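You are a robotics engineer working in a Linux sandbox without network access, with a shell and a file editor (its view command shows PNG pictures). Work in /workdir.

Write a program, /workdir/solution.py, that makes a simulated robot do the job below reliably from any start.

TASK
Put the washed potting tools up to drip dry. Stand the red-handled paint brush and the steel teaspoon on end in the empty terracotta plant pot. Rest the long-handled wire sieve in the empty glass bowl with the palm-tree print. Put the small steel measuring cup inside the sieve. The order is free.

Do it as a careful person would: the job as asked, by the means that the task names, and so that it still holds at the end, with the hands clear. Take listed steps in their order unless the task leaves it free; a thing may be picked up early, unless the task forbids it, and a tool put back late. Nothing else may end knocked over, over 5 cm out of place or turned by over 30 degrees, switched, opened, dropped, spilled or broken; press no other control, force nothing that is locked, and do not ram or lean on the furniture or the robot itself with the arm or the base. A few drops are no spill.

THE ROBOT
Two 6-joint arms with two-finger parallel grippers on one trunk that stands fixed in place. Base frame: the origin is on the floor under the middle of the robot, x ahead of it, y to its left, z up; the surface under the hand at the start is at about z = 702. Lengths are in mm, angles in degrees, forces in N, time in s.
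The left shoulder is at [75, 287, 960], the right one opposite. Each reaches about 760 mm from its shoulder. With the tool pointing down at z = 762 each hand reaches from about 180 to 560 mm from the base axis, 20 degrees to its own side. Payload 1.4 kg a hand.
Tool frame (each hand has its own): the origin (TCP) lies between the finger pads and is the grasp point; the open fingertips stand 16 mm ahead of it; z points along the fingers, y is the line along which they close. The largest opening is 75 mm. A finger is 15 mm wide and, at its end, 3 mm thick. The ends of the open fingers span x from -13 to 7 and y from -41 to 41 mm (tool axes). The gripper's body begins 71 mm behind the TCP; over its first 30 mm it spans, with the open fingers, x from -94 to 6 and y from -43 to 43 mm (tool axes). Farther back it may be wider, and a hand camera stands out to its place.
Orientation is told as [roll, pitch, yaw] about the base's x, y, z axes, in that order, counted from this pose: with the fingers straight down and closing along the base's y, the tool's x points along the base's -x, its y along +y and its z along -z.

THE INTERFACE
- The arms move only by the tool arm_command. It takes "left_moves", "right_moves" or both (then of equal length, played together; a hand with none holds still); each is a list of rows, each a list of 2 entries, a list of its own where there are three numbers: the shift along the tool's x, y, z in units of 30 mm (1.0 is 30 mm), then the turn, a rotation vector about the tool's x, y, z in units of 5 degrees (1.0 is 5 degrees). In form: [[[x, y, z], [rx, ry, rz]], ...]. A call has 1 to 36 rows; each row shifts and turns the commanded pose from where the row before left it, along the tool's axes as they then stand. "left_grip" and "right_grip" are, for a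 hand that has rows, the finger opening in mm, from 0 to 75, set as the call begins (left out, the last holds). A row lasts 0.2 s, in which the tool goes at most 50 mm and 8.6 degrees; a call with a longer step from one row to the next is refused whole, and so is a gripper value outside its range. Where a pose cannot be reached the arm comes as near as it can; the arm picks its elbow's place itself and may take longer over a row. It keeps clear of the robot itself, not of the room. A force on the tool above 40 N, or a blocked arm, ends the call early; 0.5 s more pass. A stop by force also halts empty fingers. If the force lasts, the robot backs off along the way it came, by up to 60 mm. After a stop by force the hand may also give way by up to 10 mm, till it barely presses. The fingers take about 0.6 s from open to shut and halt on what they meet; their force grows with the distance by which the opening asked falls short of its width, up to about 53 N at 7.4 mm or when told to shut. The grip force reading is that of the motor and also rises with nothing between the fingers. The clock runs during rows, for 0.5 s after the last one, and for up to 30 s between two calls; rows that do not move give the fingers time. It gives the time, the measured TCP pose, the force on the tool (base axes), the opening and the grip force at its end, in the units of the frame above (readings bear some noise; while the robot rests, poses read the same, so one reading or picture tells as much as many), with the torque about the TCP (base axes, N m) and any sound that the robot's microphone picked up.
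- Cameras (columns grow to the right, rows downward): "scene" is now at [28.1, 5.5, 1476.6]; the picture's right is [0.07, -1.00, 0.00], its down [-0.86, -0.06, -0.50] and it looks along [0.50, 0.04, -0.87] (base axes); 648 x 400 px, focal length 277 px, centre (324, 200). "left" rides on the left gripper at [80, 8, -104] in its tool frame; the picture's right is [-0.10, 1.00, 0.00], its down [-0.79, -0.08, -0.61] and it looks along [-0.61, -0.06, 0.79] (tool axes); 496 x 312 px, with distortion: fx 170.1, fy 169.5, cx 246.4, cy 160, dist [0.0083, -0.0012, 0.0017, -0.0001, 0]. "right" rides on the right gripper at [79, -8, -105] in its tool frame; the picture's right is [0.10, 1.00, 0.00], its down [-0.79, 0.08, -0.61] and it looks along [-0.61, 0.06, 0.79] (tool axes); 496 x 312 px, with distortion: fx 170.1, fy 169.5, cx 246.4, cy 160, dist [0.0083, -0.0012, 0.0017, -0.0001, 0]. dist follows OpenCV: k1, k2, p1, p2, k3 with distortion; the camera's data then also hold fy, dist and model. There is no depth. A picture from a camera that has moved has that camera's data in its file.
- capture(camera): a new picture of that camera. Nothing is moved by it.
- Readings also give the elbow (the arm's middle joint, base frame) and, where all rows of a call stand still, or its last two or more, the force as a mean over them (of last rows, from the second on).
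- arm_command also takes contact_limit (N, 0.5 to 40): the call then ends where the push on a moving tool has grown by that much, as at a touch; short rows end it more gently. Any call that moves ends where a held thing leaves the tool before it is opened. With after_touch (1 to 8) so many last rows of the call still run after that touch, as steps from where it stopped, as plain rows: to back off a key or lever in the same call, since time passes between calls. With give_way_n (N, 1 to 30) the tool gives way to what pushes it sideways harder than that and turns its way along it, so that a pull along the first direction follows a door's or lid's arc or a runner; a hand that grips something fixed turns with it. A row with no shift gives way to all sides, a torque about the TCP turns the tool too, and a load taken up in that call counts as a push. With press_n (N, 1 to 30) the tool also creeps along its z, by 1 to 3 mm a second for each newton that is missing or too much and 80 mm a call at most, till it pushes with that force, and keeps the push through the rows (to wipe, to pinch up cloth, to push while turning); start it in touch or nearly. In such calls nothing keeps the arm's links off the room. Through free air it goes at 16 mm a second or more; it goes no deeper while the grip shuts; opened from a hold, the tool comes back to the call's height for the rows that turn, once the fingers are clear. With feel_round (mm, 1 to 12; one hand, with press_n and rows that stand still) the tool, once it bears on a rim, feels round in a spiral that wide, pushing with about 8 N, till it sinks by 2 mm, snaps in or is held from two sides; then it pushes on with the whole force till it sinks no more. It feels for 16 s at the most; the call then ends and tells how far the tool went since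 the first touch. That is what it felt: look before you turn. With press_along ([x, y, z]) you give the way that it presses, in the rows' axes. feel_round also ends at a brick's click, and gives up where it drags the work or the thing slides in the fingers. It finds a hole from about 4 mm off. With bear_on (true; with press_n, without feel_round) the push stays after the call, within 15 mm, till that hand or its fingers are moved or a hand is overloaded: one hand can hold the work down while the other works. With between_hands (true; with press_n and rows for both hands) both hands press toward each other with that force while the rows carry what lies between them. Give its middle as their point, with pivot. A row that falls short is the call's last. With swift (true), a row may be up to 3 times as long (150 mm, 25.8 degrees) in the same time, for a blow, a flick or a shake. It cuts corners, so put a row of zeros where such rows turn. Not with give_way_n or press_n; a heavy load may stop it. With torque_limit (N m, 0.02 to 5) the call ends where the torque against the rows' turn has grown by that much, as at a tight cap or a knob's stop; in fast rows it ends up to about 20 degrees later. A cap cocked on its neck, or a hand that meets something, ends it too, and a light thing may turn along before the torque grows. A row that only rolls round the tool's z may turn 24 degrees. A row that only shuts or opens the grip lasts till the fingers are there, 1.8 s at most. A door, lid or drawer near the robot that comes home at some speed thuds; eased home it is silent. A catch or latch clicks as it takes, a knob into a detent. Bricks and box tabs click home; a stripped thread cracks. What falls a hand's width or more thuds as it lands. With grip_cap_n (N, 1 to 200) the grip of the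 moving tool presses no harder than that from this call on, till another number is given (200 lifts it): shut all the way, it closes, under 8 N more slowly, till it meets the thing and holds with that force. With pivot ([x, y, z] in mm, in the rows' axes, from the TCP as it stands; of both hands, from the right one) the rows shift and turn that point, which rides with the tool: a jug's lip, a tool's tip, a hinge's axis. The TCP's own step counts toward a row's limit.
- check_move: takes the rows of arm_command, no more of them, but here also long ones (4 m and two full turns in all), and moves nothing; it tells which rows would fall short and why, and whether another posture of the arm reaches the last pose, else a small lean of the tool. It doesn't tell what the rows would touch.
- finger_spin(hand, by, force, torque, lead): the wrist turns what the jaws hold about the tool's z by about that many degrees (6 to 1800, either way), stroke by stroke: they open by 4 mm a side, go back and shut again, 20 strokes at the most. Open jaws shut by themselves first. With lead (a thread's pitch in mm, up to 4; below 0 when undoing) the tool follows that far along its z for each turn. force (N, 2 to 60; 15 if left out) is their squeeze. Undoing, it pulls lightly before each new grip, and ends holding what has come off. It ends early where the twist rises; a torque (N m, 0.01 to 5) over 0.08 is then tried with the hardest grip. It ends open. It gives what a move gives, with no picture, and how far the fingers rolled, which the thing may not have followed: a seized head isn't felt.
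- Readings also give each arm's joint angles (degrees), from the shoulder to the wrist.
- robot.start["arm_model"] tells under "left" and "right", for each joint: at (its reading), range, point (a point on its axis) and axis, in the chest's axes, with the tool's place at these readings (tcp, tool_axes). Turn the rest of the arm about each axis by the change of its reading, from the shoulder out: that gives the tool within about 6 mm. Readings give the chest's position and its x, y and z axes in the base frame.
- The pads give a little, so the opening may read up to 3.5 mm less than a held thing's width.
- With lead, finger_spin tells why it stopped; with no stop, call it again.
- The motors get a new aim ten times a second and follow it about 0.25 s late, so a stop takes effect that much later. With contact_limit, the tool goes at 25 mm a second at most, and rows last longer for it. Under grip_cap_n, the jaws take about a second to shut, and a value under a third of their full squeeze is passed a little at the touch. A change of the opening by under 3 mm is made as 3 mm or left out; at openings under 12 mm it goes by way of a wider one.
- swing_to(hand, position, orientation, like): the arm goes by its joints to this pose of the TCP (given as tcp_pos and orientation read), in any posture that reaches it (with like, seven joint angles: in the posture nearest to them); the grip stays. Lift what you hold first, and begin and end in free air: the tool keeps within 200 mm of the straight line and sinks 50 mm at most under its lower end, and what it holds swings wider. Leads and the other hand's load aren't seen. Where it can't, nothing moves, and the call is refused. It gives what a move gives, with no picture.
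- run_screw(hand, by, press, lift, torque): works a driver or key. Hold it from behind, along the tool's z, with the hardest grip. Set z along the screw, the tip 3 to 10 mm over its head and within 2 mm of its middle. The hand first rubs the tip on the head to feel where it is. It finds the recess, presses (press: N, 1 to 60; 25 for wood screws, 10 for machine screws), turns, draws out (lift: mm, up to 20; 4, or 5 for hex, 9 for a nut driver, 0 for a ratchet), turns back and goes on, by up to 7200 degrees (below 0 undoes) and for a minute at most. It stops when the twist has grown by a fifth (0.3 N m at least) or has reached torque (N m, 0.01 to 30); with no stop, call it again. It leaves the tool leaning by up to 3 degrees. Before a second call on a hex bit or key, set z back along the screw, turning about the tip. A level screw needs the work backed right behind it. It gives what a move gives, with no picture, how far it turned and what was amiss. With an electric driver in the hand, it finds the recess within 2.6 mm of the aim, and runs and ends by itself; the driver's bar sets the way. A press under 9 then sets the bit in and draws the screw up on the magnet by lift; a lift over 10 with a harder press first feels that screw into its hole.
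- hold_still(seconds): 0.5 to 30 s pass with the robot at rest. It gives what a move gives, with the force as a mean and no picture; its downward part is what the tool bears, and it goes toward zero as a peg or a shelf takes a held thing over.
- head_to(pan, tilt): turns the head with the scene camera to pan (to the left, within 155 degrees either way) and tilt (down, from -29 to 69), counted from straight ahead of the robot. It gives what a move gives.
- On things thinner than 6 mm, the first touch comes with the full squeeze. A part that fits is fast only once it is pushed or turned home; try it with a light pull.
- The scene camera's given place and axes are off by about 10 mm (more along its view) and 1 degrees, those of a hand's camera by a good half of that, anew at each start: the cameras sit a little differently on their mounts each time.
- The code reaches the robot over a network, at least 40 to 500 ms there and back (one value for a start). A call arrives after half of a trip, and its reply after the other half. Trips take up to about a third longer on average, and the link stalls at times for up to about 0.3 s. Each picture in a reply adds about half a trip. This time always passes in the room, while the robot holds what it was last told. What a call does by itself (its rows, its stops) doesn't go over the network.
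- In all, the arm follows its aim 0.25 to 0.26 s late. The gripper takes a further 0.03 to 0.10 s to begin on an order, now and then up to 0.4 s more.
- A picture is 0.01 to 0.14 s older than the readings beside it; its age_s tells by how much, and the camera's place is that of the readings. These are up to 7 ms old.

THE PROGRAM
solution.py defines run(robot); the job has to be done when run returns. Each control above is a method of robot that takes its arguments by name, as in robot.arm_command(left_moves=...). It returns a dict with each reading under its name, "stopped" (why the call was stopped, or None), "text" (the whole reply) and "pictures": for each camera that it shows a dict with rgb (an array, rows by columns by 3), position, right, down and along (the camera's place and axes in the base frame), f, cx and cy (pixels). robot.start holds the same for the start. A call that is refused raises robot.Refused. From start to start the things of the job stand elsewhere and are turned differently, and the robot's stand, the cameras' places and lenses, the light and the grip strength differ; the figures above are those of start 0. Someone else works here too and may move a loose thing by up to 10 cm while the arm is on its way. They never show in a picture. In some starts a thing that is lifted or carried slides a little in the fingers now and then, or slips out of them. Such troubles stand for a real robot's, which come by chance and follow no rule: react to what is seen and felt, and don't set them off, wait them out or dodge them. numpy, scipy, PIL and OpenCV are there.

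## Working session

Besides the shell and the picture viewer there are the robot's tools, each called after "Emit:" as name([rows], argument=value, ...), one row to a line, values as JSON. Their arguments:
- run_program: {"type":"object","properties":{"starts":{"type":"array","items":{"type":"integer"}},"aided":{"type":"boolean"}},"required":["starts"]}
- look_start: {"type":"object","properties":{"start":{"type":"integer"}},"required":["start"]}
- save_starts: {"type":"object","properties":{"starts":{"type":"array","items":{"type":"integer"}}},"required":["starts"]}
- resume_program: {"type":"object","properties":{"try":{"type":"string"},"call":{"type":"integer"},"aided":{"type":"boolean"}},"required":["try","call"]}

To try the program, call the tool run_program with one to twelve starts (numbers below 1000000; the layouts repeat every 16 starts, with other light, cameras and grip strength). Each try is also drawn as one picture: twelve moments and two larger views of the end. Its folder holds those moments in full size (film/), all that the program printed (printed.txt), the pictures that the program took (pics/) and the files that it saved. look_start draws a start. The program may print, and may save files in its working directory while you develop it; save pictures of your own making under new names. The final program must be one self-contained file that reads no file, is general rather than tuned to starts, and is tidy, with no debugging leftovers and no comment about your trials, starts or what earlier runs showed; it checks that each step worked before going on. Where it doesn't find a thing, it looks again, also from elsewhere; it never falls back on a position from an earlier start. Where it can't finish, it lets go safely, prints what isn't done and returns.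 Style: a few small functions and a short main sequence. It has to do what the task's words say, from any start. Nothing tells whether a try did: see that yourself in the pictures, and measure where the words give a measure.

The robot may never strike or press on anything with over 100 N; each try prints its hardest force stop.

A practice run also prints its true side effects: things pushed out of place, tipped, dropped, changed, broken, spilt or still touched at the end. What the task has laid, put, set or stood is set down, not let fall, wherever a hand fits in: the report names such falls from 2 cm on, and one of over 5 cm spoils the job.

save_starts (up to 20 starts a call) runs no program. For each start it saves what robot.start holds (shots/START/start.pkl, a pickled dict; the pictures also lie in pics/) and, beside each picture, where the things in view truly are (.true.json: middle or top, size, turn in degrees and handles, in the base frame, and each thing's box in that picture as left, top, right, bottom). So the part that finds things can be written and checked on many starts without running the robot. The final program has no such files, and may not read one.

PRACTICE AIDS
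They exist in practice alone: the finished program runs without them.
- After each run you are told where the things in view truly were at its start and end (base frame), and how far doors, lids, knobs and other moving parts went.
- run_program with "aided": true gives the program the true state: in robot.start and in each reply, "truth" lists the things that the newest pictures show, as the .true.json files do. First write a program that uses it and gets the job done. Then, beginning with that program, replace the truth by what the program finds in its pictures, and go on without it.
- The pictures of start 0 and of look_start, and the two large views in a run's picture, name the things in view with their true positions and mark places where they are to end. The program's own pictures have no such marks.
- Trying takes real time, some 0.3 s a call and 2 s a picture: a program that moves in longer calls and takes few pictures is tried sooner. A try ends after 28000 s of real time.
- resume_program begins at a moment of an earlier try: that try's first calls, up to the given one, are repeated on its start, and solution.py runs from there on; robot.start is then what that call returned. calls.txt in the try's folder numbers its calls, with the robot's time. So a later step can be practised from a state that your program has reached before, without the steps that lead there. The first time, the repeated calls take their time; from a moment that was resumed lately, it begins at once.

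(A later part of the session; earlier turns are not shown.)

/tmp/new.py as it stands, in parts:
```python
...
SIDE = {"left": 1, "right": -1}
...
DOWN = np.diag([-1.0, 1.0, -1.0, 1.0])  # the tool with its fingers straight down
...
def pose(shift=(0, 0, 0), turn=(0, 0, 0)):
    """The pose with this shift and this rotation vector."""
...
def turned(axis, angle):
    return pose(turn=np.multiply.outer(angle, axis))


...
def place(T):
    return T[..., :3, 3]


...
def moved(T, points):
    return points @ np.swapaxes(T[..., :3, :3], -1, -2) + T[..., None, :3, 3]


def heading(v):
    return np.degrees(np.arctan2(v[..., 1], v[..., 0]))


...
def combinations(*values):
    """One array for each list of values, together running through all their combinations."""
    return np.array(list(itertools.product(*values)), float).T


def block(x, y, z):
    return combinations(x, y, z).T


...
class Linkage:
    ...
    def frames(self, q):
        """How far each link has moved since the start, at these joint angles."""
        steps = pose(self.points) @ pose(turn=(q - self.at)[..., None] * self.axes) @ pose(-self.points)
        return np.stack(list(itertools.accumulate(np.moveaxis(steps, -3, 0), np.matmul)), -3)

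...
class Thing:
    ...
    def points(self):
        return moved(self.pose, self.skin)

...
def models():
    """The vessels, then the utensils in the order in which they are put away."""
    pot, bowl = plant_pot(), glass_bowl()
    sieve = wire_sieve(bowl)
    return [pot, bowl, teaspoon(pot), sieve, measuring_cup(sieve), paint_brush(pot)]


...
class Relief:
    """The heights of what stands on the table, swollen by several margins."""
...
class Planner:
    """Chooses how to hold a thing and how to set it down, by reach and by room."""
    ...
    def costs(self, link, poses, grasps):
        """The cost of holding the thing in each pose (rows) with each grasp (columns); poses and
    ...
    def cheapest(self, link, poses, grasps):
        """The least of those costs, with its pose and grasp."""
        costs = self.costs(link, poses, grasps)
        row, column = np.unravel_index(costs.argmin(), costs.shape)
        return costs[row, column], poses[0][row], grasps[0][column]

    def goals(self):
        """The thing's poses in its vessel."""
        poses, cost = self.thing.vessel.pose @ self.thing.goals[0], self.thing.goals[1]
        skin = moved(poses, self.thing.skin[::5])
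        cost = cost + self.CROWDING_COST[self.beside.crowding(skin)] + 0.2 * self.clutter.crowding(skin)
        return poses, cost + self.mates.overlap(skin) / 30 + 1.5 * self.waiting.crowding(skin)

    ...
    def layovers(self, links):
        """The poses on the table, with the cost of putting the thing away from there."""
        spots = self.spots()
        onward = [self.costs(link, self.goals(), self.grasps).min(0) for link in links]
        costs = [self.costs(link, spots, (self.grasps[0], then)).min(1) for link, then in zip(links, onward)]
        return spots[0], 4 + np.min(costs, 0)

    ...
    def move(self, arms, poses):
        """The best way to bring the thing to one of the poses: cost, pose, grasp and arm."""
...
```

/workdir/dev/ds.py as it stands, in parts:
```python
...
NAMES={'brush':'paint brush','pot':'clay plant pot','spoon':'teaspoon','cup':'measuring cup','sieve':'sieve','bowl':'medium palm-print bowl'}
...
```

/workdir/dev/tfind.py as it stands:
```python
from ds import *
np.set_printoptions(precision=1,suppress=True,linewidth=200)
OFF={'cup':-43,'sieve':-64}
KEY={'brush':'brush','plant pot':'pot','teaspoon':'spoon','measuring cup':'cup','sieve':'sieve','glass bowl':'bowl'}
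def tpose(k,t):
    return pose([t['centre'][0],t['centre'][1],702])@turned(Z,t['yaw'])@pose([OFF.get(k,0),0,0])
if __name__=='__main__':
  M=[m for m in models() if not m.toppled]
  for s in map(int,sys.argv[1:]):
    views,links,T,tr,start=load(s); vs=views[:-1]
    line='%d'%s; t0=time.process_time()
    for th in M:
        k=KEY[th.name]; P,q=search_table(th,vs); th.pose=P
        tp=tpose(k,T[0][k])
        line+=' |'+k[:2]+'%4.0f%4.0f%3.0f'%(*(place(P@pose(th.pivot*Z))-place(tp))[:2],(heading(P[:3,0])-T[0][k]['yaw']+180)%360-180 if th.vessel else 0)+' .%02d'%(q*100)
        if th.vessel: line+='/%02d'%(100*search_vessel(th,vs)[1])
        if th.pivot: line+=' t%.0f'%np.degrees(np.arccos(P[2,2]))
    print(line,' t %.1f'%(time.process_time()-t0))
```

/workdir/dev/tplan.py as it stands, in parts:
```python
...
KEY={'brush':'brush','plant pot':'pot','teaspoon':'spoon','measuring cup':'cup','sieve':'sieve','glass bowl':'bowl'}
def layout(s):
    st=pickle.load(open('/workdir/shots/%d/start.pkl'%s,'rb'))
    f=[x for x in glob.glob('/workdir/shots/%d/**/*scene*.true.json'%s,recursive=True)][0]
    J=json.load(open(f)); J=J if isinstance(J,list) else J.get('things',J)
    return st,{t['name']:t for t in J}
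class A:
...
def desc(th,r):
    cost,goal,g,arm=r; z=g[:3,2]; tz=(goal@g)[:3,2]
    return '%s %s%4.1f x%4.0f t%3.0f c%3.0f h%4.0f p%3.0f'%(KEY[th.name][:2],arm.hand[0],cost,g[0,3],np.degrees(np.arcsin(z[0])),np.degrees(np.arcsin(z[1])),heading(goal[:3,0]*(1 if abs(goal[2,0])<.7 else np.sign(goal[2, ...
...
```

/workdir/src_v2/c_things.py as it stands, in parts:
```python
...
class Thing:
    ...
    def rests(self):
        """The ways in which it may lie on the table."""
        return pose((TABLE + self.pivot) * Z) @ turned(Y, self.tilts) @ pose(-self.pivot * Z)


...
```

View /workdir/runs/023_start108/film.png

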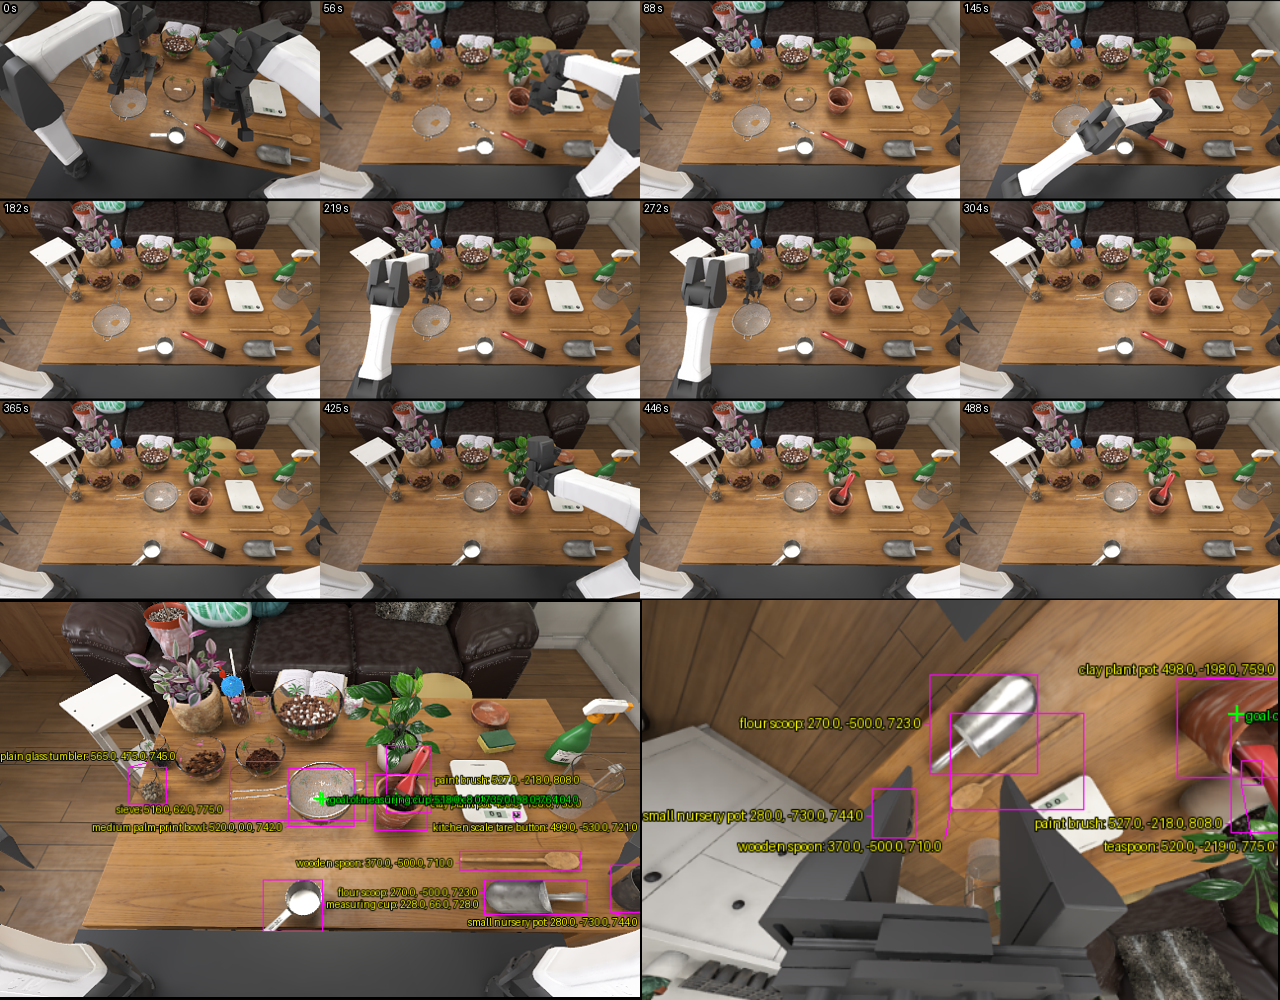

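```bash
cd /workdir && ls runs/023_start108 runs/023_start108/pics | head -150 | tr '\n' ' '; echo; sed -n '100,210p' runs/023_start108/calls.txt | cut -c1-150
```

```text
runs/023_start108: calls.txt film film.png pics printed.txt solution.py  runs/023_start108/pics: 000_left.json 000_left.png 000_right.json 000_right.png 000_scene.json 000_scene.png 007_left.json 007_left.png 009_left.json 009_left.png 012_left.json 012_left.png 014_left.json 014_left.png 017_left.json 017_left.png 019_left.json 019_left.png 025_right.json 025_right.png 027_right.json 027_right.png 030_right.json 030_right.png 032_right.json 032_right.png 035_right.json 035_right.png 037_right.json 037_right.png 041_scene.json 041_scene.png 042_scene.json 042_scene.png 047_scene.json 047_scene.png 048_left.json 048_left.png 055_scene.json 055_scene.png 056_left.json 056_left.png 058_scene.json 058_scene.png 059_left.json 059_left.png 063_scene.json 063_scene.png 064_left.json 064_left.png 071_scene.json 071_scene.png 077_scene.json 077_scene.png 079_right.json 079_right.png 082_right.json 082_right.png 084_right.json 084_right.png 086_scene.json 086_scene.png 089_scene.json 089_scene.png 090_left.json 090_left.png 096_scene.json 096_scene.png 097_left.json 097_left.png 099_scene.json 099_scene.png 100_left.json 100_left.png 105_scene.json 105_scene.png 107_left.json 107_left.png 109_left.json 109_left.png 112_left.json 112_left.png 114_scene.json 114_scene.png 117_scene.json 117_scene.png 118_left.json 118_left.png 124_scene.json 124_scene.png 125_left.json 125_left.png 127_scene.json 127_scene.png 128_left.json 128_left.png 131_scene.json 131_scene.png 132_left.json 132_left.png 138_scene.json 138_scene.png 142_scene.json 142_scene.png 144_left.json 144_left.png 146_left.json 146_left.png 148_left.json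 148_left.png 151_scene.json 151_scene.png 154_scene.json 154_scene.png 155_left.json 155_left.png 161_scene.json 161_scene.png 162_left.json 162_left.png 164_scene.json 164_scene.png 165_left.json 165_left.png 170_scene.json 170_scene.png 173_left.json 173_left.png 175_left.json 175_left.png 177_left.json 177_left.png 180_scene.json 180_scene.png 183_scene.json 183_scene.png 184_right.json 184_right.png 190_scene.json 190_scene.png 191_right.json 
100 263.3 s arm_command
101 263.6 s capture
102 263.9 s capture
103 266.8 s arm_command
104 268.1 s arm_command
105 269.2 s arm_command
106 270.4 s arm_command
107 272.1 s arm_command
108 272.3 s capture
109 272.7 s capture
110 275.6 s arm_command
111 275.8 s capture
112 276.1 s capture
113 284.6 s arm_command
114 285.6 s arm_command
115 285.8 s capture
116 286.1 s capture
117 288.5 s arm_command
118 290.4 s arm_command
119 291.8 s arm_command
120 292.9 s arm_command
121 294.0 s arm_command
122 294.2 s capture
123 296.0 s arm_command
124 298.4 s arm_command
125 304.3 s arm_command
126 304.5 s capture
127 311.8 s arm_command
128 312.0 s capture
129 315.6 s arm_command
130 315.9 s capture
131 319.5 s arm_command
132 319.7 s capture
133 325.8 s arm_command
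134 325.9 s capture
135 331.7 s arm_command
136 338.4 s arm_command
137 338.6 s capture
138 338.9 s capture
139 341.4 s arm_command
140 342.7 s arm_command
141 343.9 s arm_command
142 345.0 s arm_command
143 346.7 s arm_command
144 346.9 s capture
145 347.3 s capture
146 349.5 s arm_command
147 349.7 s capture
148 350.0 s capture
149 353.6 s arm_command
150 355.5 s arm_command
151 357.9 s arm_command
152 364.6 s arm_command
153 364.9 s capture
154 373.0 s arm_command
155 373.9 s arm_command
156 374.2 s capture
157 378.0 s arm_command
158 378.2 s capture
159 382.1 s arm_command
160 382.3 s capture
161 388.4 s arm_command
162 388.6 s capture
163 394.0 s arm_command
164 399.8 s arm_command
165 400.0 s capture
166 400.4 s capture
167 402.8 s arm_command
168 404.1 s arm_command
169 405.2 s arm_command
170 406.4 s arm_command
171 408.1 s arm_command
172 408.3 s capture
173 408.7 s capture
174 410.9 s arm_command
175 411.1 s capture
176 411.5 s capture
177 419.9 s arm_command
178 424.7 s arm_command
179 424.9 s capture
180 425.4 s capture
181 428.1 s arm_command
182 431.7 s arm_command
183 433.0 s arm_command
184 434.1 s arm_command
185 435.3 s arm_command
186 435.5 s capture
187 437.4 s arm_command
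188 439.5 s arm_command
189 445.7 s arm_command
190 445.9 s capture
191 452.3 s arm_command
192 452.5 s capture
193 456.6 s arm_command
194 456.8 s capture
195 460.8 s arm_command
196 461.1 s capture
197 466.0 s arm_command
198 466.1 s capture
199 474.4 s arm_command
200 474.6 s capture
201 478.7 s arm_command
202 478.9 s capture
203 482.6 s arm_command
204 482.9 s capture
205 487.8 s arm_command
206 488.0 s capture
```

```bash
cd /workdir && cat dev/selfcol.py dev/selfcol2.py dev/tplan.py dev/droptest.py; ls shots | tr '\n' ' '; ls runs | head -50 | tr '\n' ' '
```

```text
from ds import *
import re
np.set_printoptions(precision=0,suppress=True,linewidth=200)
out,st=pickle.load(open('/workdir/runs/011_start8/check.pkl','rb'))
L={h:Linkage(st,h) for h in SIDE}
good,bad,other=[],[],[]
for h,path,t in out:
    m=re.search(r'\(row (\d+): ([^;]*)',t); n=int(m[1]) if m else 21
    P=L[h].joints(path)[0]*[1,SIDE[h],1]; T=L[h].read(path)
    rec=[(path[i],P[i],place(T[i])*[1,SIDE[h],1],h) for i in range(21)]
    good+=rec[1:n]
    if m: (bad if 'body' in m[2] else other).append(rec[n]+(m[2],))
print(len(good),len(bad),len(other),set(o[-1] for o in other))
def axis_dist(P,i,j,x0=0):
    s=np.linspace(0,1,11)[:,None]; p=P[i]*(1-s)+P[j]*s; d=np.hypot(p[:,0]-x0,p[:,1]); k=d.argmin(); return d[k],p[k,2]
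for q,P,p,h,_ in sorted(bad,key=lambda b:b[0][0])[::2]:
    print(h[0],q,'elbow',P[2],'wrist',P[3],P[4],'tcp',p,'fore %.0f z%.0f'%axis_dist(P,2,3),'hand %.0f'%axis_dist(P,3,4)[0])
pickle.dump((good,bad),open('/tmp/sc.pkl','wb'))
from ds import *
np.set_printoptions(precision=0,suppress=True,linewidth=200)
out,st=pickle.load(open('/workdir/runs/011_start8/check.pkl','rb')); L={h:Linkage(st,h) for h in SIDE}
good,bad=pickle.load(open('/tmp/sc.pkl','rb')); good=good[::3]
sk=gripper_skin(75)[::3]
def feats(R):
    o=[]
    for q,P,p,h,*_ in R:
        g=moved(L[h].read(q),sk); s=np.linspace(0,1,11)[:,None]; f=P[2]*(1-s)+P[3]*s
        o.append([g[:,0].min(),np.hypot(g[:,0],g[:,1]).min(),np.hypot(f[:,0],f[:,1]).min(),np.hypot(*P[3,:2]),p[0],q[0],q[2],np.hypot(*P[2,:2])])
    return np.array(o)
G_,B_=feats(good),feats(bad)
im=np.full((620,1860,3),255,np.uint8)
for k,(a,b) in enumerate([(0,2),(4,3),(1,2)]):
    for F,c in((G_,(0,160,0)),(B_,(0,0,255))):
        for f in F:
            x,y=int((f[a]-100)*2),int(620-(f[b]-100)*2)
            if 0<x<600: cv2.circle(im,(x+620*k,y),2 if F is G_ else 4,c,-1)
    for v in range(100,400,50): cv2.putText(im,str(v),(620*k+(v-100)*2,615),0,.4,(0,0,0)); cv2.putText(im,str(v),(620*k,620-(v-100)*2),0,.4,(0,0,0))
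cv2.imwrite('/tmp/m.png',cv2.resize(im,None,fx=.7,fy=.7,interpolation=cv2.INTER_AREA))
print(feats([(q,L['left'].joints(q)[0],place(L['left'].read(q)),'left') for q in np.array([[51,16,131,6,119,48.],[37,39,106,29,61,-73],[30,37,114,7,57,-62],[48,52,80,46,84,-37],[23,35,117,16,61,-61]])]))
from tfind import *
import json,os
KEY={'brush':'brush','plant pot':'pot','teaspoon':'spoon','measuring cup':'cup','sieve':'sieve','glass bowl':'bowl'}
def layout(s):
    st=pickle.load(open('/workdir/shots/%d/start.pkl'%s,'rb'))
    f=[x for x in glob.glob('/workdir/shots/%d/**/*scene*.true.json'%s,recursive=True)][0]
    J=json.load(open(f)); J=J if isinstance(J,list) else J.get('things',J)
    return st,{t['name']:t for t in J}
class A:
    def __init__(s,st,h): s.hand=h; s.link=Linkage(st,h)
def desc(th,r):
    cost,goal,g,arm=r; z=g[:3,2]; tz=(goal@g)[:3,2]
    return '%s %s%4.1f x%4.0f t%3.0f c%3.0f h%4.0f p%3.0f'%(KEY[th.name][:2],arm.hand[0],cost,g[0,3],np.degrees(np.arcsin(z[0])),np.degrees(np.arcsin(z[1])),heading(goal[:3,0]*(1 if abs(goal[2,0])<.7 else np.sign(goal[2,0]))),np.degrees(np.arccos(min(1,-tz[2]))))
if __name__=='__main__':
  M=[m for m in models() if not m.toppled]
  for s in map(int,sys.argv[1:]):
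    st,T=layout(s); arms=[A(st,h) for h in SIDE]
    for th in M: th.done=False; k=KEY[th.name]; th.pose=tpose(k,T[NAMES[k]])@pose((0,0,-702))@th.rests[0]
    line='%2d'%s; t0=time.time()
    for th in [M[int(i)] for i in os.environ.get("ORD","2345")]:
        p=Planner(th,M,Relief([])); r=p.move(arms,p.goals())
        if r[0]>7:
            r2=p.move(arms,p.layovers([a.link for a in arms]))
            if r2[0]<r[0]:
                line+=' |(%.0f) via '%r[0]+desc(th,r2)+str(place(r2[1])[:2].round()); th.pose=r2[1]; r=p.move(arms,p.goals())
        line+=' |'+desc(th,r); th.pose=r[1]; th.done=True
    print(line,'%.1fs'%(time.time()-t0))

def _run(robot):
    rnd = np.random.default_rng(int(abs(robot.start['left_tcp_pos'][0]) * 10))
    bench = Bench(robot); bench.take_stock(); drops = 0
    for k in range(8):
        cup = bench.things[4]
        if cup.lost: break
        try:
            if cup.toppled:
                plan = bench.plan(cup); log('!! RIGHTING', plan is not None)
                if not plan: break
                bench.put_away(cup, *plan)
            else:
                if drops == 2: break
                drops += 1
                planner = bench.planner(cup); laid = cup.laid
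                cup.laid = standing(cup.skin, turned(X, rnd.choice([-1, 1]) * 62) @ turned(Y, 8), TABLE + 12)
                poses, cost = planner.spots()
                cost, goal, grasp, arm = planner.move(bench.arms, (poses, cost + rnd.random(len(cost)) * 3))
                if cost >= 30: log('!! no grasp'); break
                bench.put_away(cup, goal, grasp, arm, False); cup.laid = laid
                log('!! DROPPED')
        except Stopped as e: log('!! failed', e)
        bench.take_stock()
        cup = bench.things[4]; t = STATE['truth'].get('measuring cup'); log('!! STATE toppled', cup.toppled, 'lost', cup.lost, t['centre'], t['tilt'])
0 1 10 11 12 13 14 15 2 3 4 5 6 7 8 9 002_start0 003_start11 003_start4 004_start16 004_start17 004_start18 004_start19 004_start20 004_start21 004_start22 004_start23 004_start24 004_start25 004_start26 004_start27 005_start2 005_start3 006_start3 006_start5 006_start6 006_start7 007_start0 007_start12 007_start13 007_start14 007_start8 007_start9 008_start8 009_start8 010_start8 011_start8 012_start28 012_start29 012_start30 012_start31 012_start33 012_start35 012_start36 012_start38 013_start28 013_start30 013_start35 013_start38 013_start40 013_start41 013_start48 013_start52 014_start32 014_start34 014_start37 
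```

```bash
cd /workdir/dev && cat tfind.py | head -40; cat ds.py | head -30
```

```text
from ds import *
np.set_printoptions(precision=1,suppress=True,linewidth=200)
OFF={'cup':-43,'sieve':-64}
KEY={'brush':'brush','plant pot':'pot','teaspoon':'spoon','measuring cup':'cup','sieve':'sieve','glass bowl':'bowl'}
def tpose(k,t):
    return pose([t['centre'][0],t['centre'][1],702])@turned(Z,t['yaw'])@pose([OFF.get(k,0),0,0])
if __name__=='__main__':
  M=[m for m in models() if not m.toppled]
  for s in map(int,sys.argv[1:]):
    views,links,T,tr,start=load(s); vs=views[:-1]
    line='%d'%s; t0=time.process_time()
    for th in M:
        k=KEY[th.name]; P,q=search_table(th,vs); th.pose=P
        tp=tpose(k,T[0][k])
        line+=' |'+k[:2]+'%4.0f%4.0f%3.0f'%(*(place(P@pose(th.pivot*Z))-place(tp))[:2],(heading(P[:3,0])-T[0][k]['yaw']+180)%360-180 if th.vessel else 0)+' .%02d'%(q*100)
        if th.vessel: line+='/%02d'%(100*search_vessel(th,vs)[1])
        if th.pivot: line+=' t%.0f'%np.degrees(np.arccos(P[2,2]))
    print(line,' t %.1f'%(time.process_time()-t0))
import pickle, sys, os, time, glob
def build(parts=('a_base','b_cam','c_things','d_arm','e_plan')):
    src=''
    for p in parts:
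        f='/workdir/src/%s.py'%p
        if os.path.exists(f): exec(compile(open(f).read(),f,'exec'),G)
G={}
build()
globals().update({k:v for k,v in G.items() if not k.startswith('__')})
NAMES={'brush':'paint brush','pot':'clay plant pot','spoon':'teaspoon','cup':'measuring cup','sieve':'sieve','bowl':'medium palm-print bowl'}
def mkview(d):
    v=View.__new__(View); v.__dict__.update(d)
    if 'open' in d:
        v.cues=cues(v.rgb,9 if v.hand else 5); v.focal=v.focal.tolist(); v.centre=v.centre.tolist(); v.dist=v.dist.tolist()[:4]
        for c in v.cues.values(): c[v.open==0]=np.nan
    return v
def raw(s):
    f=glob.glob('/workdir/runs/00[45]_start%d/log.pkl'%s)[0]
    out,start=pickle.load(open(f,'rb'))
    return [mkview(d) for d,_ in out],[t for _,t in out],start
def load(s,redo=False):
    c='/workdir/dev/cache_%d.pkl'%s
    views,truths,start=raw(s)
    links={h:Linkage(start,h) for h in SIDE}
    if redo or not os.path.exists(c):
        t=time.process_time()
        head,good=calibrate(views[:-1],links)
        views[-1].pose=views[-1].given@head
        print(s,'cal %.1fs'%(time.process_time()-t),good)
        pickle.dump(([v.pose for v in views],{h:l.errors for h,l in links.items()}),open(c,'wb'))
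```

```bash
cd /workdir/dev && cat > cover.py <<'EOF'
"""How often is there a plan for a utensil that has been displaced?  cover.py index count [layouts]"""
from tplan import *
import ds
src=os.environ.get('SRC')
def plan(th,M,arms):
    p=Planner(th,M,Relief([])); way=direct=p.move(arms,p.goals())
    if direct[0]>7: way=min(direct,p.move(arms,p.layovers([a.link for a in arms])),key=lambda w:w[0])
    return way,way is direct
def cases(k,count,layouts):
    for s in layouts:
        st,T=layout(s); arms=[A(st,h) for h in SIDE]; M=models()
        for th in M: th.pose=tpose(KEY[th.name],T[NAMES[KEY[th.name]]])@pose((0,0,-702))@th.rests[0]
        for th in M[2:k]:
            p=Planner(th,M,Relief([])); poses,cost=p.goals(); th.pose=p.cheapest(arms[1].link,(poses,cost),th.grasps)[1]; th.done=True
        th=M[k]; home=th.pose; edge=place(M[1].pose)[0]-345; rnd=np.random.default_rng(s); n=0
        others=cKDTree(np.concatenate([o.points() for o in M if o is not th]))
        while n<count:
            r,a=100*np.sqrt(rnd.random()),rnd.random()*6.283; mid=th.points().mean(0) if n<0 else moved(home,th.skin).mean(0)*[1,1,0]
            th.pose=pose(mid+[r*np.cos(a),r*np.sin(a),0])@turned(Z,rnd.normal()*45)@pose(-mid)@home
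            if th.points().mean(0)[0]<edge+25 or others.query(th.points())[0].min()<4: continue
            n+=1; yield s,th,M,arms
if __name__=='__main__':
    k,count=int(sys.argv[1]),int(sys.argv[2]); layouts=list(map(int,sys.argv[3:])) or range(16)
    res=[]
    for s,th,M,arms in cases(k,count,layouts):
        way,direct=plan(th,M,arms); res.append((way[0],direct))
        if way[0]>=30: print(s,'no way',place(th.pose)[:2].round(),'yaw %.0f'%heading(th.pose[:3,0]),flush=True)
        elif os.environ.get('V'): print(s,'direct' if direct else 'via   ',desc(th,way),place(way[2]).round(),flush=True)
    c=np.array(res); print(th.name,'none %.2f'%np.mean(c[:,0]>=30),'via %.2f'%np.mean((c[:,1]==0)&(c[:,0]<30)),'dear %.2f'%np.mean((c[:,0]>12)&(c[:,0]<30)),len(c))
EOF
export OMP_NUM_THREADS=1 OPENBLAS_NUM_THREADS=1
(timeout 560 python cover.py 4 8 > /tmp/c4.txt; timeout 200 python cover.py 2 6 > /tmp/c2.txt) & (timeout 280 python cover.py 5 6 > /tmp/c5.txt; timeout 280 python cover.py 3 4 > /tmp/c3.txt) ; wait; tail -n 30 /tmp/c[2345].txt
```

```text
==> /tmp/c2.txt <==
0 no way [466.  17.] yaw 28
1 no way [516. -71.] yaw 100
1 no way [491.   1.] yaw 72
2 no way [451.  83.] yaw 65
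2 no way [432.  54.] yaw 110
2 no way [429.  77.] yaw -175
3 no way [534.  62.] yaw -100
4 no way [494.  -8.] yaw 152

==> /tmp/c3.txt <==
1 no way [381. 261.] yaw -155
5 no way [466. 170.] yaw -16
10 no way [525. 155.] yaw 21
sieve none 0.05 via 0.23 dear 0.00 64

==> /tmp/c4.txt <==
1 no way [363.  -4.] yaw -68
2 no way [207.  70.] yaw -104
2 no way [333.  55.] yaw -72
5 no way [442.  76.] yaw -51
5 no way [449.  49.] yaw -76
6 no way [265. 131.] yaw 178
7 no way [445. -47.] yaw -102
7 no way [458.  -2.] yaw -111
9 no way [317. 135.] yaw -165
9 no way [287. 127.] yaw -27
10 no way [422. -19.] yaw -69
11 no way [227. 109.] yaw -94
11 no way [242.  35.] yaw -120
11 no way [233.  18.] yaw -111
12 no way [241.  14.] yaw 47
12 no way [369. -19.] yaw 123
12 no way [265.  11.] yaw 60
12 no way [213.  -5.] yaw 144
12 no way [297.  27.] yaw 131
12 no way [295. -32.] yaw 88
13 no way [325.  36.] yaw -171
14 no way [258. 166.] yaw -139
14 no way [384. 112.] yaw -42
15 no way [240. 116.] yaw -155
15 no way [290. -55.] yaw 4
15 no way [348.  24.] yaw -81
15 no way [344.  25.] yaw -61
15 no way [290. -40.] yaw -25
measuring cup none 0.22 via 0.03 dear 0.00 128

==> /tmp/c5.txt <==
0 no way [ 390. -231.] yaw -144
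1 no way [ 407. -276.] yaw 125
3 no way [ 431. -146.] yaw -131
3 no way [ 404. -129.] yaw -160
4 no way [ 376. -129.] yaw -135
6 no way [ 431. -185.] yaw -96
6 no way [ 377. -180.] yaw -128
7 no way [ 418. -343.] yaw -114
7 no way [ 429. -298.] yaw -123
10 no way [ 367. -135.] yaw -128
10 no way [ 399. -150.] yaw -176
11 no way [ 349. -192.] yaw 133
12 no way [ 396. -202.] yaw -97
15 no way [ 212. -186.] yaw 41
brush none 0.15 via 0.05 dear 0.00 96
```

```bash
cd /workdir/dev && cat > cover2.py <<'EOF'
"""Which spare grips would give a pick where the main one gives none?"""
from cover import *
def gen(frames,opening,cants=(-8,0,8)):
    spot,yaw,tilt,cant=combinations(range(len(frames)),(0,180),range(-50,51,10),cants)
    tools=frames[spot.astype(int)]@turned(Z,yaw)@turned(Y,tilt)@turned(X,cant)@DOWN@pose((3,0,-4))
    sunk=moved(tools,block((-10,4),(-opening/2,opening/2),(16,)))[...,2].min(1).clip(None,0)
    return tools@pose(np.outer(-sunk/tools[:,2,2],Z)),(tilt/30)**2+(cant/8)**2
def along(*xz): return pose([(x,0,z) for x,z in xz])
def rim(r,z,angles): return turned(Z,angles)@pose((r,0,z))@turned(Z,90)
W=(-24,-16,-8,0,8,16,24)
SPARE={2:{'end':(along((-55,3)),30),'bowl':(along((48,9)),48),'cant':(along((-25,6),(10,9)),29,W),'narrow':(along((-25,6),(10,9)),19)},
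 3:{'end':(along((200,76)),49),'rim':(rim(84,76,np.arange(60,301,30)),30),'cant':(along((135,76),(165,76)),49,W)},
 4:{'root':(along((70,51),(90,51)),43),'rim':(rim(39,43,np.arange(45,316,30)),26),'cant':(along((108,51)),43,W)},
 5:{'end':(along((-98,9)),53),'ferrule':(along((35,9)),70),'cant':(along((-35,9),(-75,9)),53,W),'narrow':(along((-35,9),(-75,9)),40)}}
k,count=int(sys.argv[1]),int(sys.argv[2]); tot=0; none=0; fixed={n:0 for n in SPARE[k]}; anyfix=0
def pick(th,M,arms):
    p=Planner(th,M,Relief([])); return min(p.costs(a.link,(th.pose[None],[0]),p.grasps).min() for a in arms)
for s,th,M,arms in cases(k,count,range(16)):
    tot+=1
    if pick(th,M,arms)<30: continue
    none+=1; keep=th.grasps,th.opening; line='%2d %s yaw %4.0f'%(s,place(th.pose)[:2].round(),heading(th.pose[:3,0])); ok=False
    for n,g in SPARE[k].items():
        th.grasps,th.opening=gen(*g),g[1]; c=pick(th,M,arms); fixed[n]+=c<30; ok|=c<30; line+='  %s %.1f'%(n,c)
    th.grasps,th.opening=keep; anyfix+=ok; print(line,flush=True)
print(th.name,tot,'no pick',none,'fixed',fixed,'any',anyfix)
EOF
export OMP_NUM_THREADS=1 OPENBLAS_NUM_THREADS=1
(timeout 280 python cover2.py 4 8 > /tmp/c4.txt; timeout 280 python cover2.py 2 8 > /tmp/c2.txt) & (timeout 280 python cover2.py 5 8 > /tmp/c5.txt; timeout 280 python cover2.py 3 8 > /tmp/c3.txt) ; wait; tail -n 40 /tmp/c[2345].txt
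```

```text
==> /tmp/c2.txt <==
 0 [466.  17.] yaw   28  end 3.4  bowl 30.6  cant 30.3  narrow 30.3
 1 [516. -71.] yaw  100  end 30.3  bowl 30.7  cant 30.4  narrow 30.4
 1 [491.   1.] yaw   72  end 30.3  bowl 30.4  cant 30.4  narrow 30.4
 2 [451.  83.] yaw   65  end 30.2  bowl 30.2  cant 30.2  narrow 30.2
 2 [432.  54.] yaw  110  end 30.3  bowl 30.2  cant 30.2  narrow 30.2
 2 [429.  77.] yaw -175  end 30.3  bowl 2.1  cant 9.0  narrow 30.2
 4 [494.  -8.] yaw  152  end 31.3  bowl 0.9  cant 30.6  narrow 30.6
 4 [493.  22.] yaw  131  end 31.1  bowl 4.4  cant 30.4  narrow 30.4
 5 [570.   1.] yaw  108  end 33.1  bowl 31.1  cant 31.6  narrow 31.6
 5 [582.   2.] yaw  137  end 32.6  bowl 2.8  cant 31.3  narrow 31.3
 5 [585. -27.] yaw  112  end 35.0  bowl 31.4  cant 32.1  narrow 32.1
 5 [593.  14.] yaw   71  end 31.4  bowl 34.9  cant 32.1  narrow 32.1
 6 [481.  15.] yaw  -96  end 30.3  bowl 30.4  cant 30.4  narrow 30.4
 6 [336.  58.] yaw  -91  end 30.1  bowl 30.2  cant 30.2  narrow 30.2
 7 [530. -44.] yaw   91  end 30.5  bowl 31.4  cant 30.8  narrow 30.8
 7 [420.  21.] yaw  102  end 3.9  bowl 2.8  cant 30.2  narrow 30.2
 7 [541.   2.] yaw   82  end 30.8  bowl 31.0  cant 31.2  narrow 31.2
 7 [543.   1.] yaw   20  end 4.6  bowl 32.0  cant 11.6  narrow 30.7
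 8 [574.  41.] yaw   21  end 2.3  bowl 32.4  cant 7.6  narrow 30.7
 8 [580. -22.] yaw   73  end 2.9  bowl 33.1  cant 8.9  narrow 31.4
 8 [476.  91.] yaw  125  end 5.3  bowl 30.2  cant 12.6  narrow 30.3
 9 [385. 113.] yaw    7  end 30.1  bowl 30.2  cant 7.3  narrow 4.6
 9 [489. -26.] yaw   64  end 2.8  bowl 30.8  cant 8.2  narrow 5.9
 9 [501.  16.] yaw -173  end 31.3  bowl 5.1  cant 30.6  narrow 30.6
 9 [491. -30.] yaw  118  end 30.4  bowl 30.4  cant 30.4  narrow 30.4
10 [530. -69.] yaw  -61  end 2.9  bowl 30.8  cant 4.9  narrow 30.7
10 [549.  75.] yaw -165  end 31.4  bowl 3.6  cant 30.7  narrow 30.7
11 [320.  33.] yaw   57  end 30.2  bowl 3.3  cant 30.2  narrow 30.2
11 [431.  -1.] yaw   80  end 4.4  bowl 30.2  cant 30.2  narrow 30.2
12 [425. -23.] yaw  100  end 30.2  bowl 30.2  cant 13.9  narrow 30.2
12 [437.  48.] yaw   62  end 4.6  bowl 30.2  cant 30.2  narrow 30.2
12 [470.  -5.] yaw   89  end 30.3  bowl 30.3  cant 30.3  narrow 30.3
12 [313.   7.] yaw  110  end 30.2  bowl 30.2  cant 30.2  narrow 30.2
13 [535. -36.] yaw  -59  end 4.4  bowl 31.4  cant 30.9  narrow 30.9
13 [560.  39.] yaw -125  end 32.0  bowl 30.9  cant 31.4  narrow 31.4
14 [358.  -4.] yaw  -34  end 30.2  bowl 3.5  cant 30.2  narrow 30.2
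15 [439.  -7.] yaw  -81  end 30.2  bowl 30.2  cant 30.3  narrow 30.3
15 [437.  -5.] yaw  -61  end 2.7  bowl 30.2  cant 30.2  narrow 30.2
teaspoon 128 no pick 38 fixed {'end': np.int64(12), 'bowl': np.int64(9), 'cant': np.int64(9), 'narrow': np.int64(2)} any 22

==> /tmp/c3.txt <==
 1 [381. 261.] yaw -155  end 30.3  rim 0.2  cant 30.3
11 [291. 374.] yaw -130  end 30.6  rim 0.2  cant 30.5
14 [364. 381.] yaw  155  end 30.3  rim 0.2  cant 30.2
15 [311. 312.] yaw -174  end 31.1  rim 0.2  cant 30.6
sieve 128 no pick 4 fixed {'end': np.int64(0), 'rim': np.int64(4), 'cant': np.int64(0)} any 4

==> /tmp/c4.txt <==
 1 [363.  -4.] yaw  -68  root 0.2  rim 0.2  cant 30.2
 2 [207.  70.] yaw -104  root 30.2  rim 0.2  cant 30.2
 2 [333.  55.] yaw  -72  root 0.9  rim 0.2  cant 30.2
 5 [442.  76.] yaw  -51  root 1.3  rim 0.2  cant 30.8
 5 [449.  49.] yaw  -76  root 1.2  rim 0.2  cant 30.3
 6 [265. 131.] yaw  178  root 30.2  rim 0.1  cant 30.2
 7 [445. -47.] yaw -102  root 30.2  rim 0.2  cant 30.2
 7 [458.  -2.] yaw -111  root 0.9  rim 0.2  cant 30.2
 9 [317. 135.] yaw -165  root 30.2  rim 0.2  cant 30.2
 9 [287. 127.] yaw  -27  root 30.2  rim 0.2  cant 30.2
10 [422. -19.] yaw  -69  root 30.2  rim 0.2  cant 30.2
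11 [227. 109.] yaw  -94  root 30.2  rim 0.2  cant 4.2
11 [242.  35.] yaw -120  root 30.2  rim 0.2  cant 30.2
11 [233.  18.] yaw -111  root 30.2  rim 0.2  cant 30.2
12 [241.  14.] yaw   47  root 3.2  rim 0.2  cant 30.2
12 [369. -19.] yaw  123  root 30.2  rim 0.2  cant 30.2
12 [265.  11.] yaw   60  root 30.2  rim 0.2  cant 14.0
12 [213.  -5.] yaw  144  root 30.2  rim 0.2  cant 30.2
12 [297.  27.] yaw  131  root 30.2  rim 0.2  cant 30.2
12 [295. -32.] yaw   88  root 1.8  rim 0.2  cant 30.2
13 [325.  36.] yaw -171  root 0.7  rim 0.2  cant 30.2
14 [258. 166.] yaw -139  root 30.2  rim 0.2  cant 30.2
14 [384. 112.] yaw  -42  root 30.3  rim 0.9  cant 30.3
15 [240. 116.] yaw -155  root 30.2  rim 0.2  cant 30.2
15 [290. -55.] yaw    4  root 30.2  rim 0.2  cant 30.2
15 [348.  24.] yaw  -81  root 1.1  rim 0.2  cant 30.2
15 [344.  25.] yaw  -61  root 0.9  rim 0.2  cant 30.2
15 [290. -40.] yaw  -25  root 30.2  rim 0.2  cant 30.2
measuring cup 128 no pick 28 fixed {'root': np.int64(10), 'rim': np.int64(28), 'cant': np.int64(2)} any 28

==> /tmp/c5.txt <==
 0 [ 390. -231.] yaw -144  end 30.2  ferrule 30.1  cant 30.2  narrow 30.2
 1 [ 407. -276.] yaw  125  end 30.2  ferrule 4.5  cant 30.2  narrow 30.2
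 3 [ 431. -146.] yaw -131  end 30.3  ferrule 2.2  cant 30.2  narrow 30.2
 6 [ 431. -185.] yaw  -96  end 30.2  ferrule 30.2  cant 12.6  narrow 30.2
 6 [ 377. -180.] yaw -128  end 30.2  ferrule 1.2  cant 5.3  narrow 4.5
 7 [ 418. -343.] yaw -114  end 30.2  ferrule 0.9  cant 30.2  narrow 30.2
 7 [ 429. -298.] yaw -123  end 30.2  ferrule 1.6  cant 30.2  narrow 30.2
10 [ 367. -135.] yaw -128  end 30.2  ferrule 0.8  cant 8.6  narrow 30.2
10 [ 399. -150.] yaw -176  end 30.3  ferrule 1.4  cant 30.2  narrow 30.2
11 [ 349. -192.] yaw  133  end 30.2  ferrule 0.4  cant 13.3  narrow 30.1
12 [ 396. -202.] yaw  -97  end 30.2  ferrule 1.4  cant 5.8  narrow 5.9
12 [ 388. -248.] yaw -124  end 30.2  ferrule 0.8  cant 6.8  narrow 6.0
15 [ 212. -186.] yaw   41  end 30.6  ferrule 30.6  cant 30.4  narrow 30.4
brush 128 no pick 13 fixed {'end': np.int64(0), 'ferrule': np.int64(10), 'cant': np.int64(6), 'narrow': np.int64(3)} any 11
```

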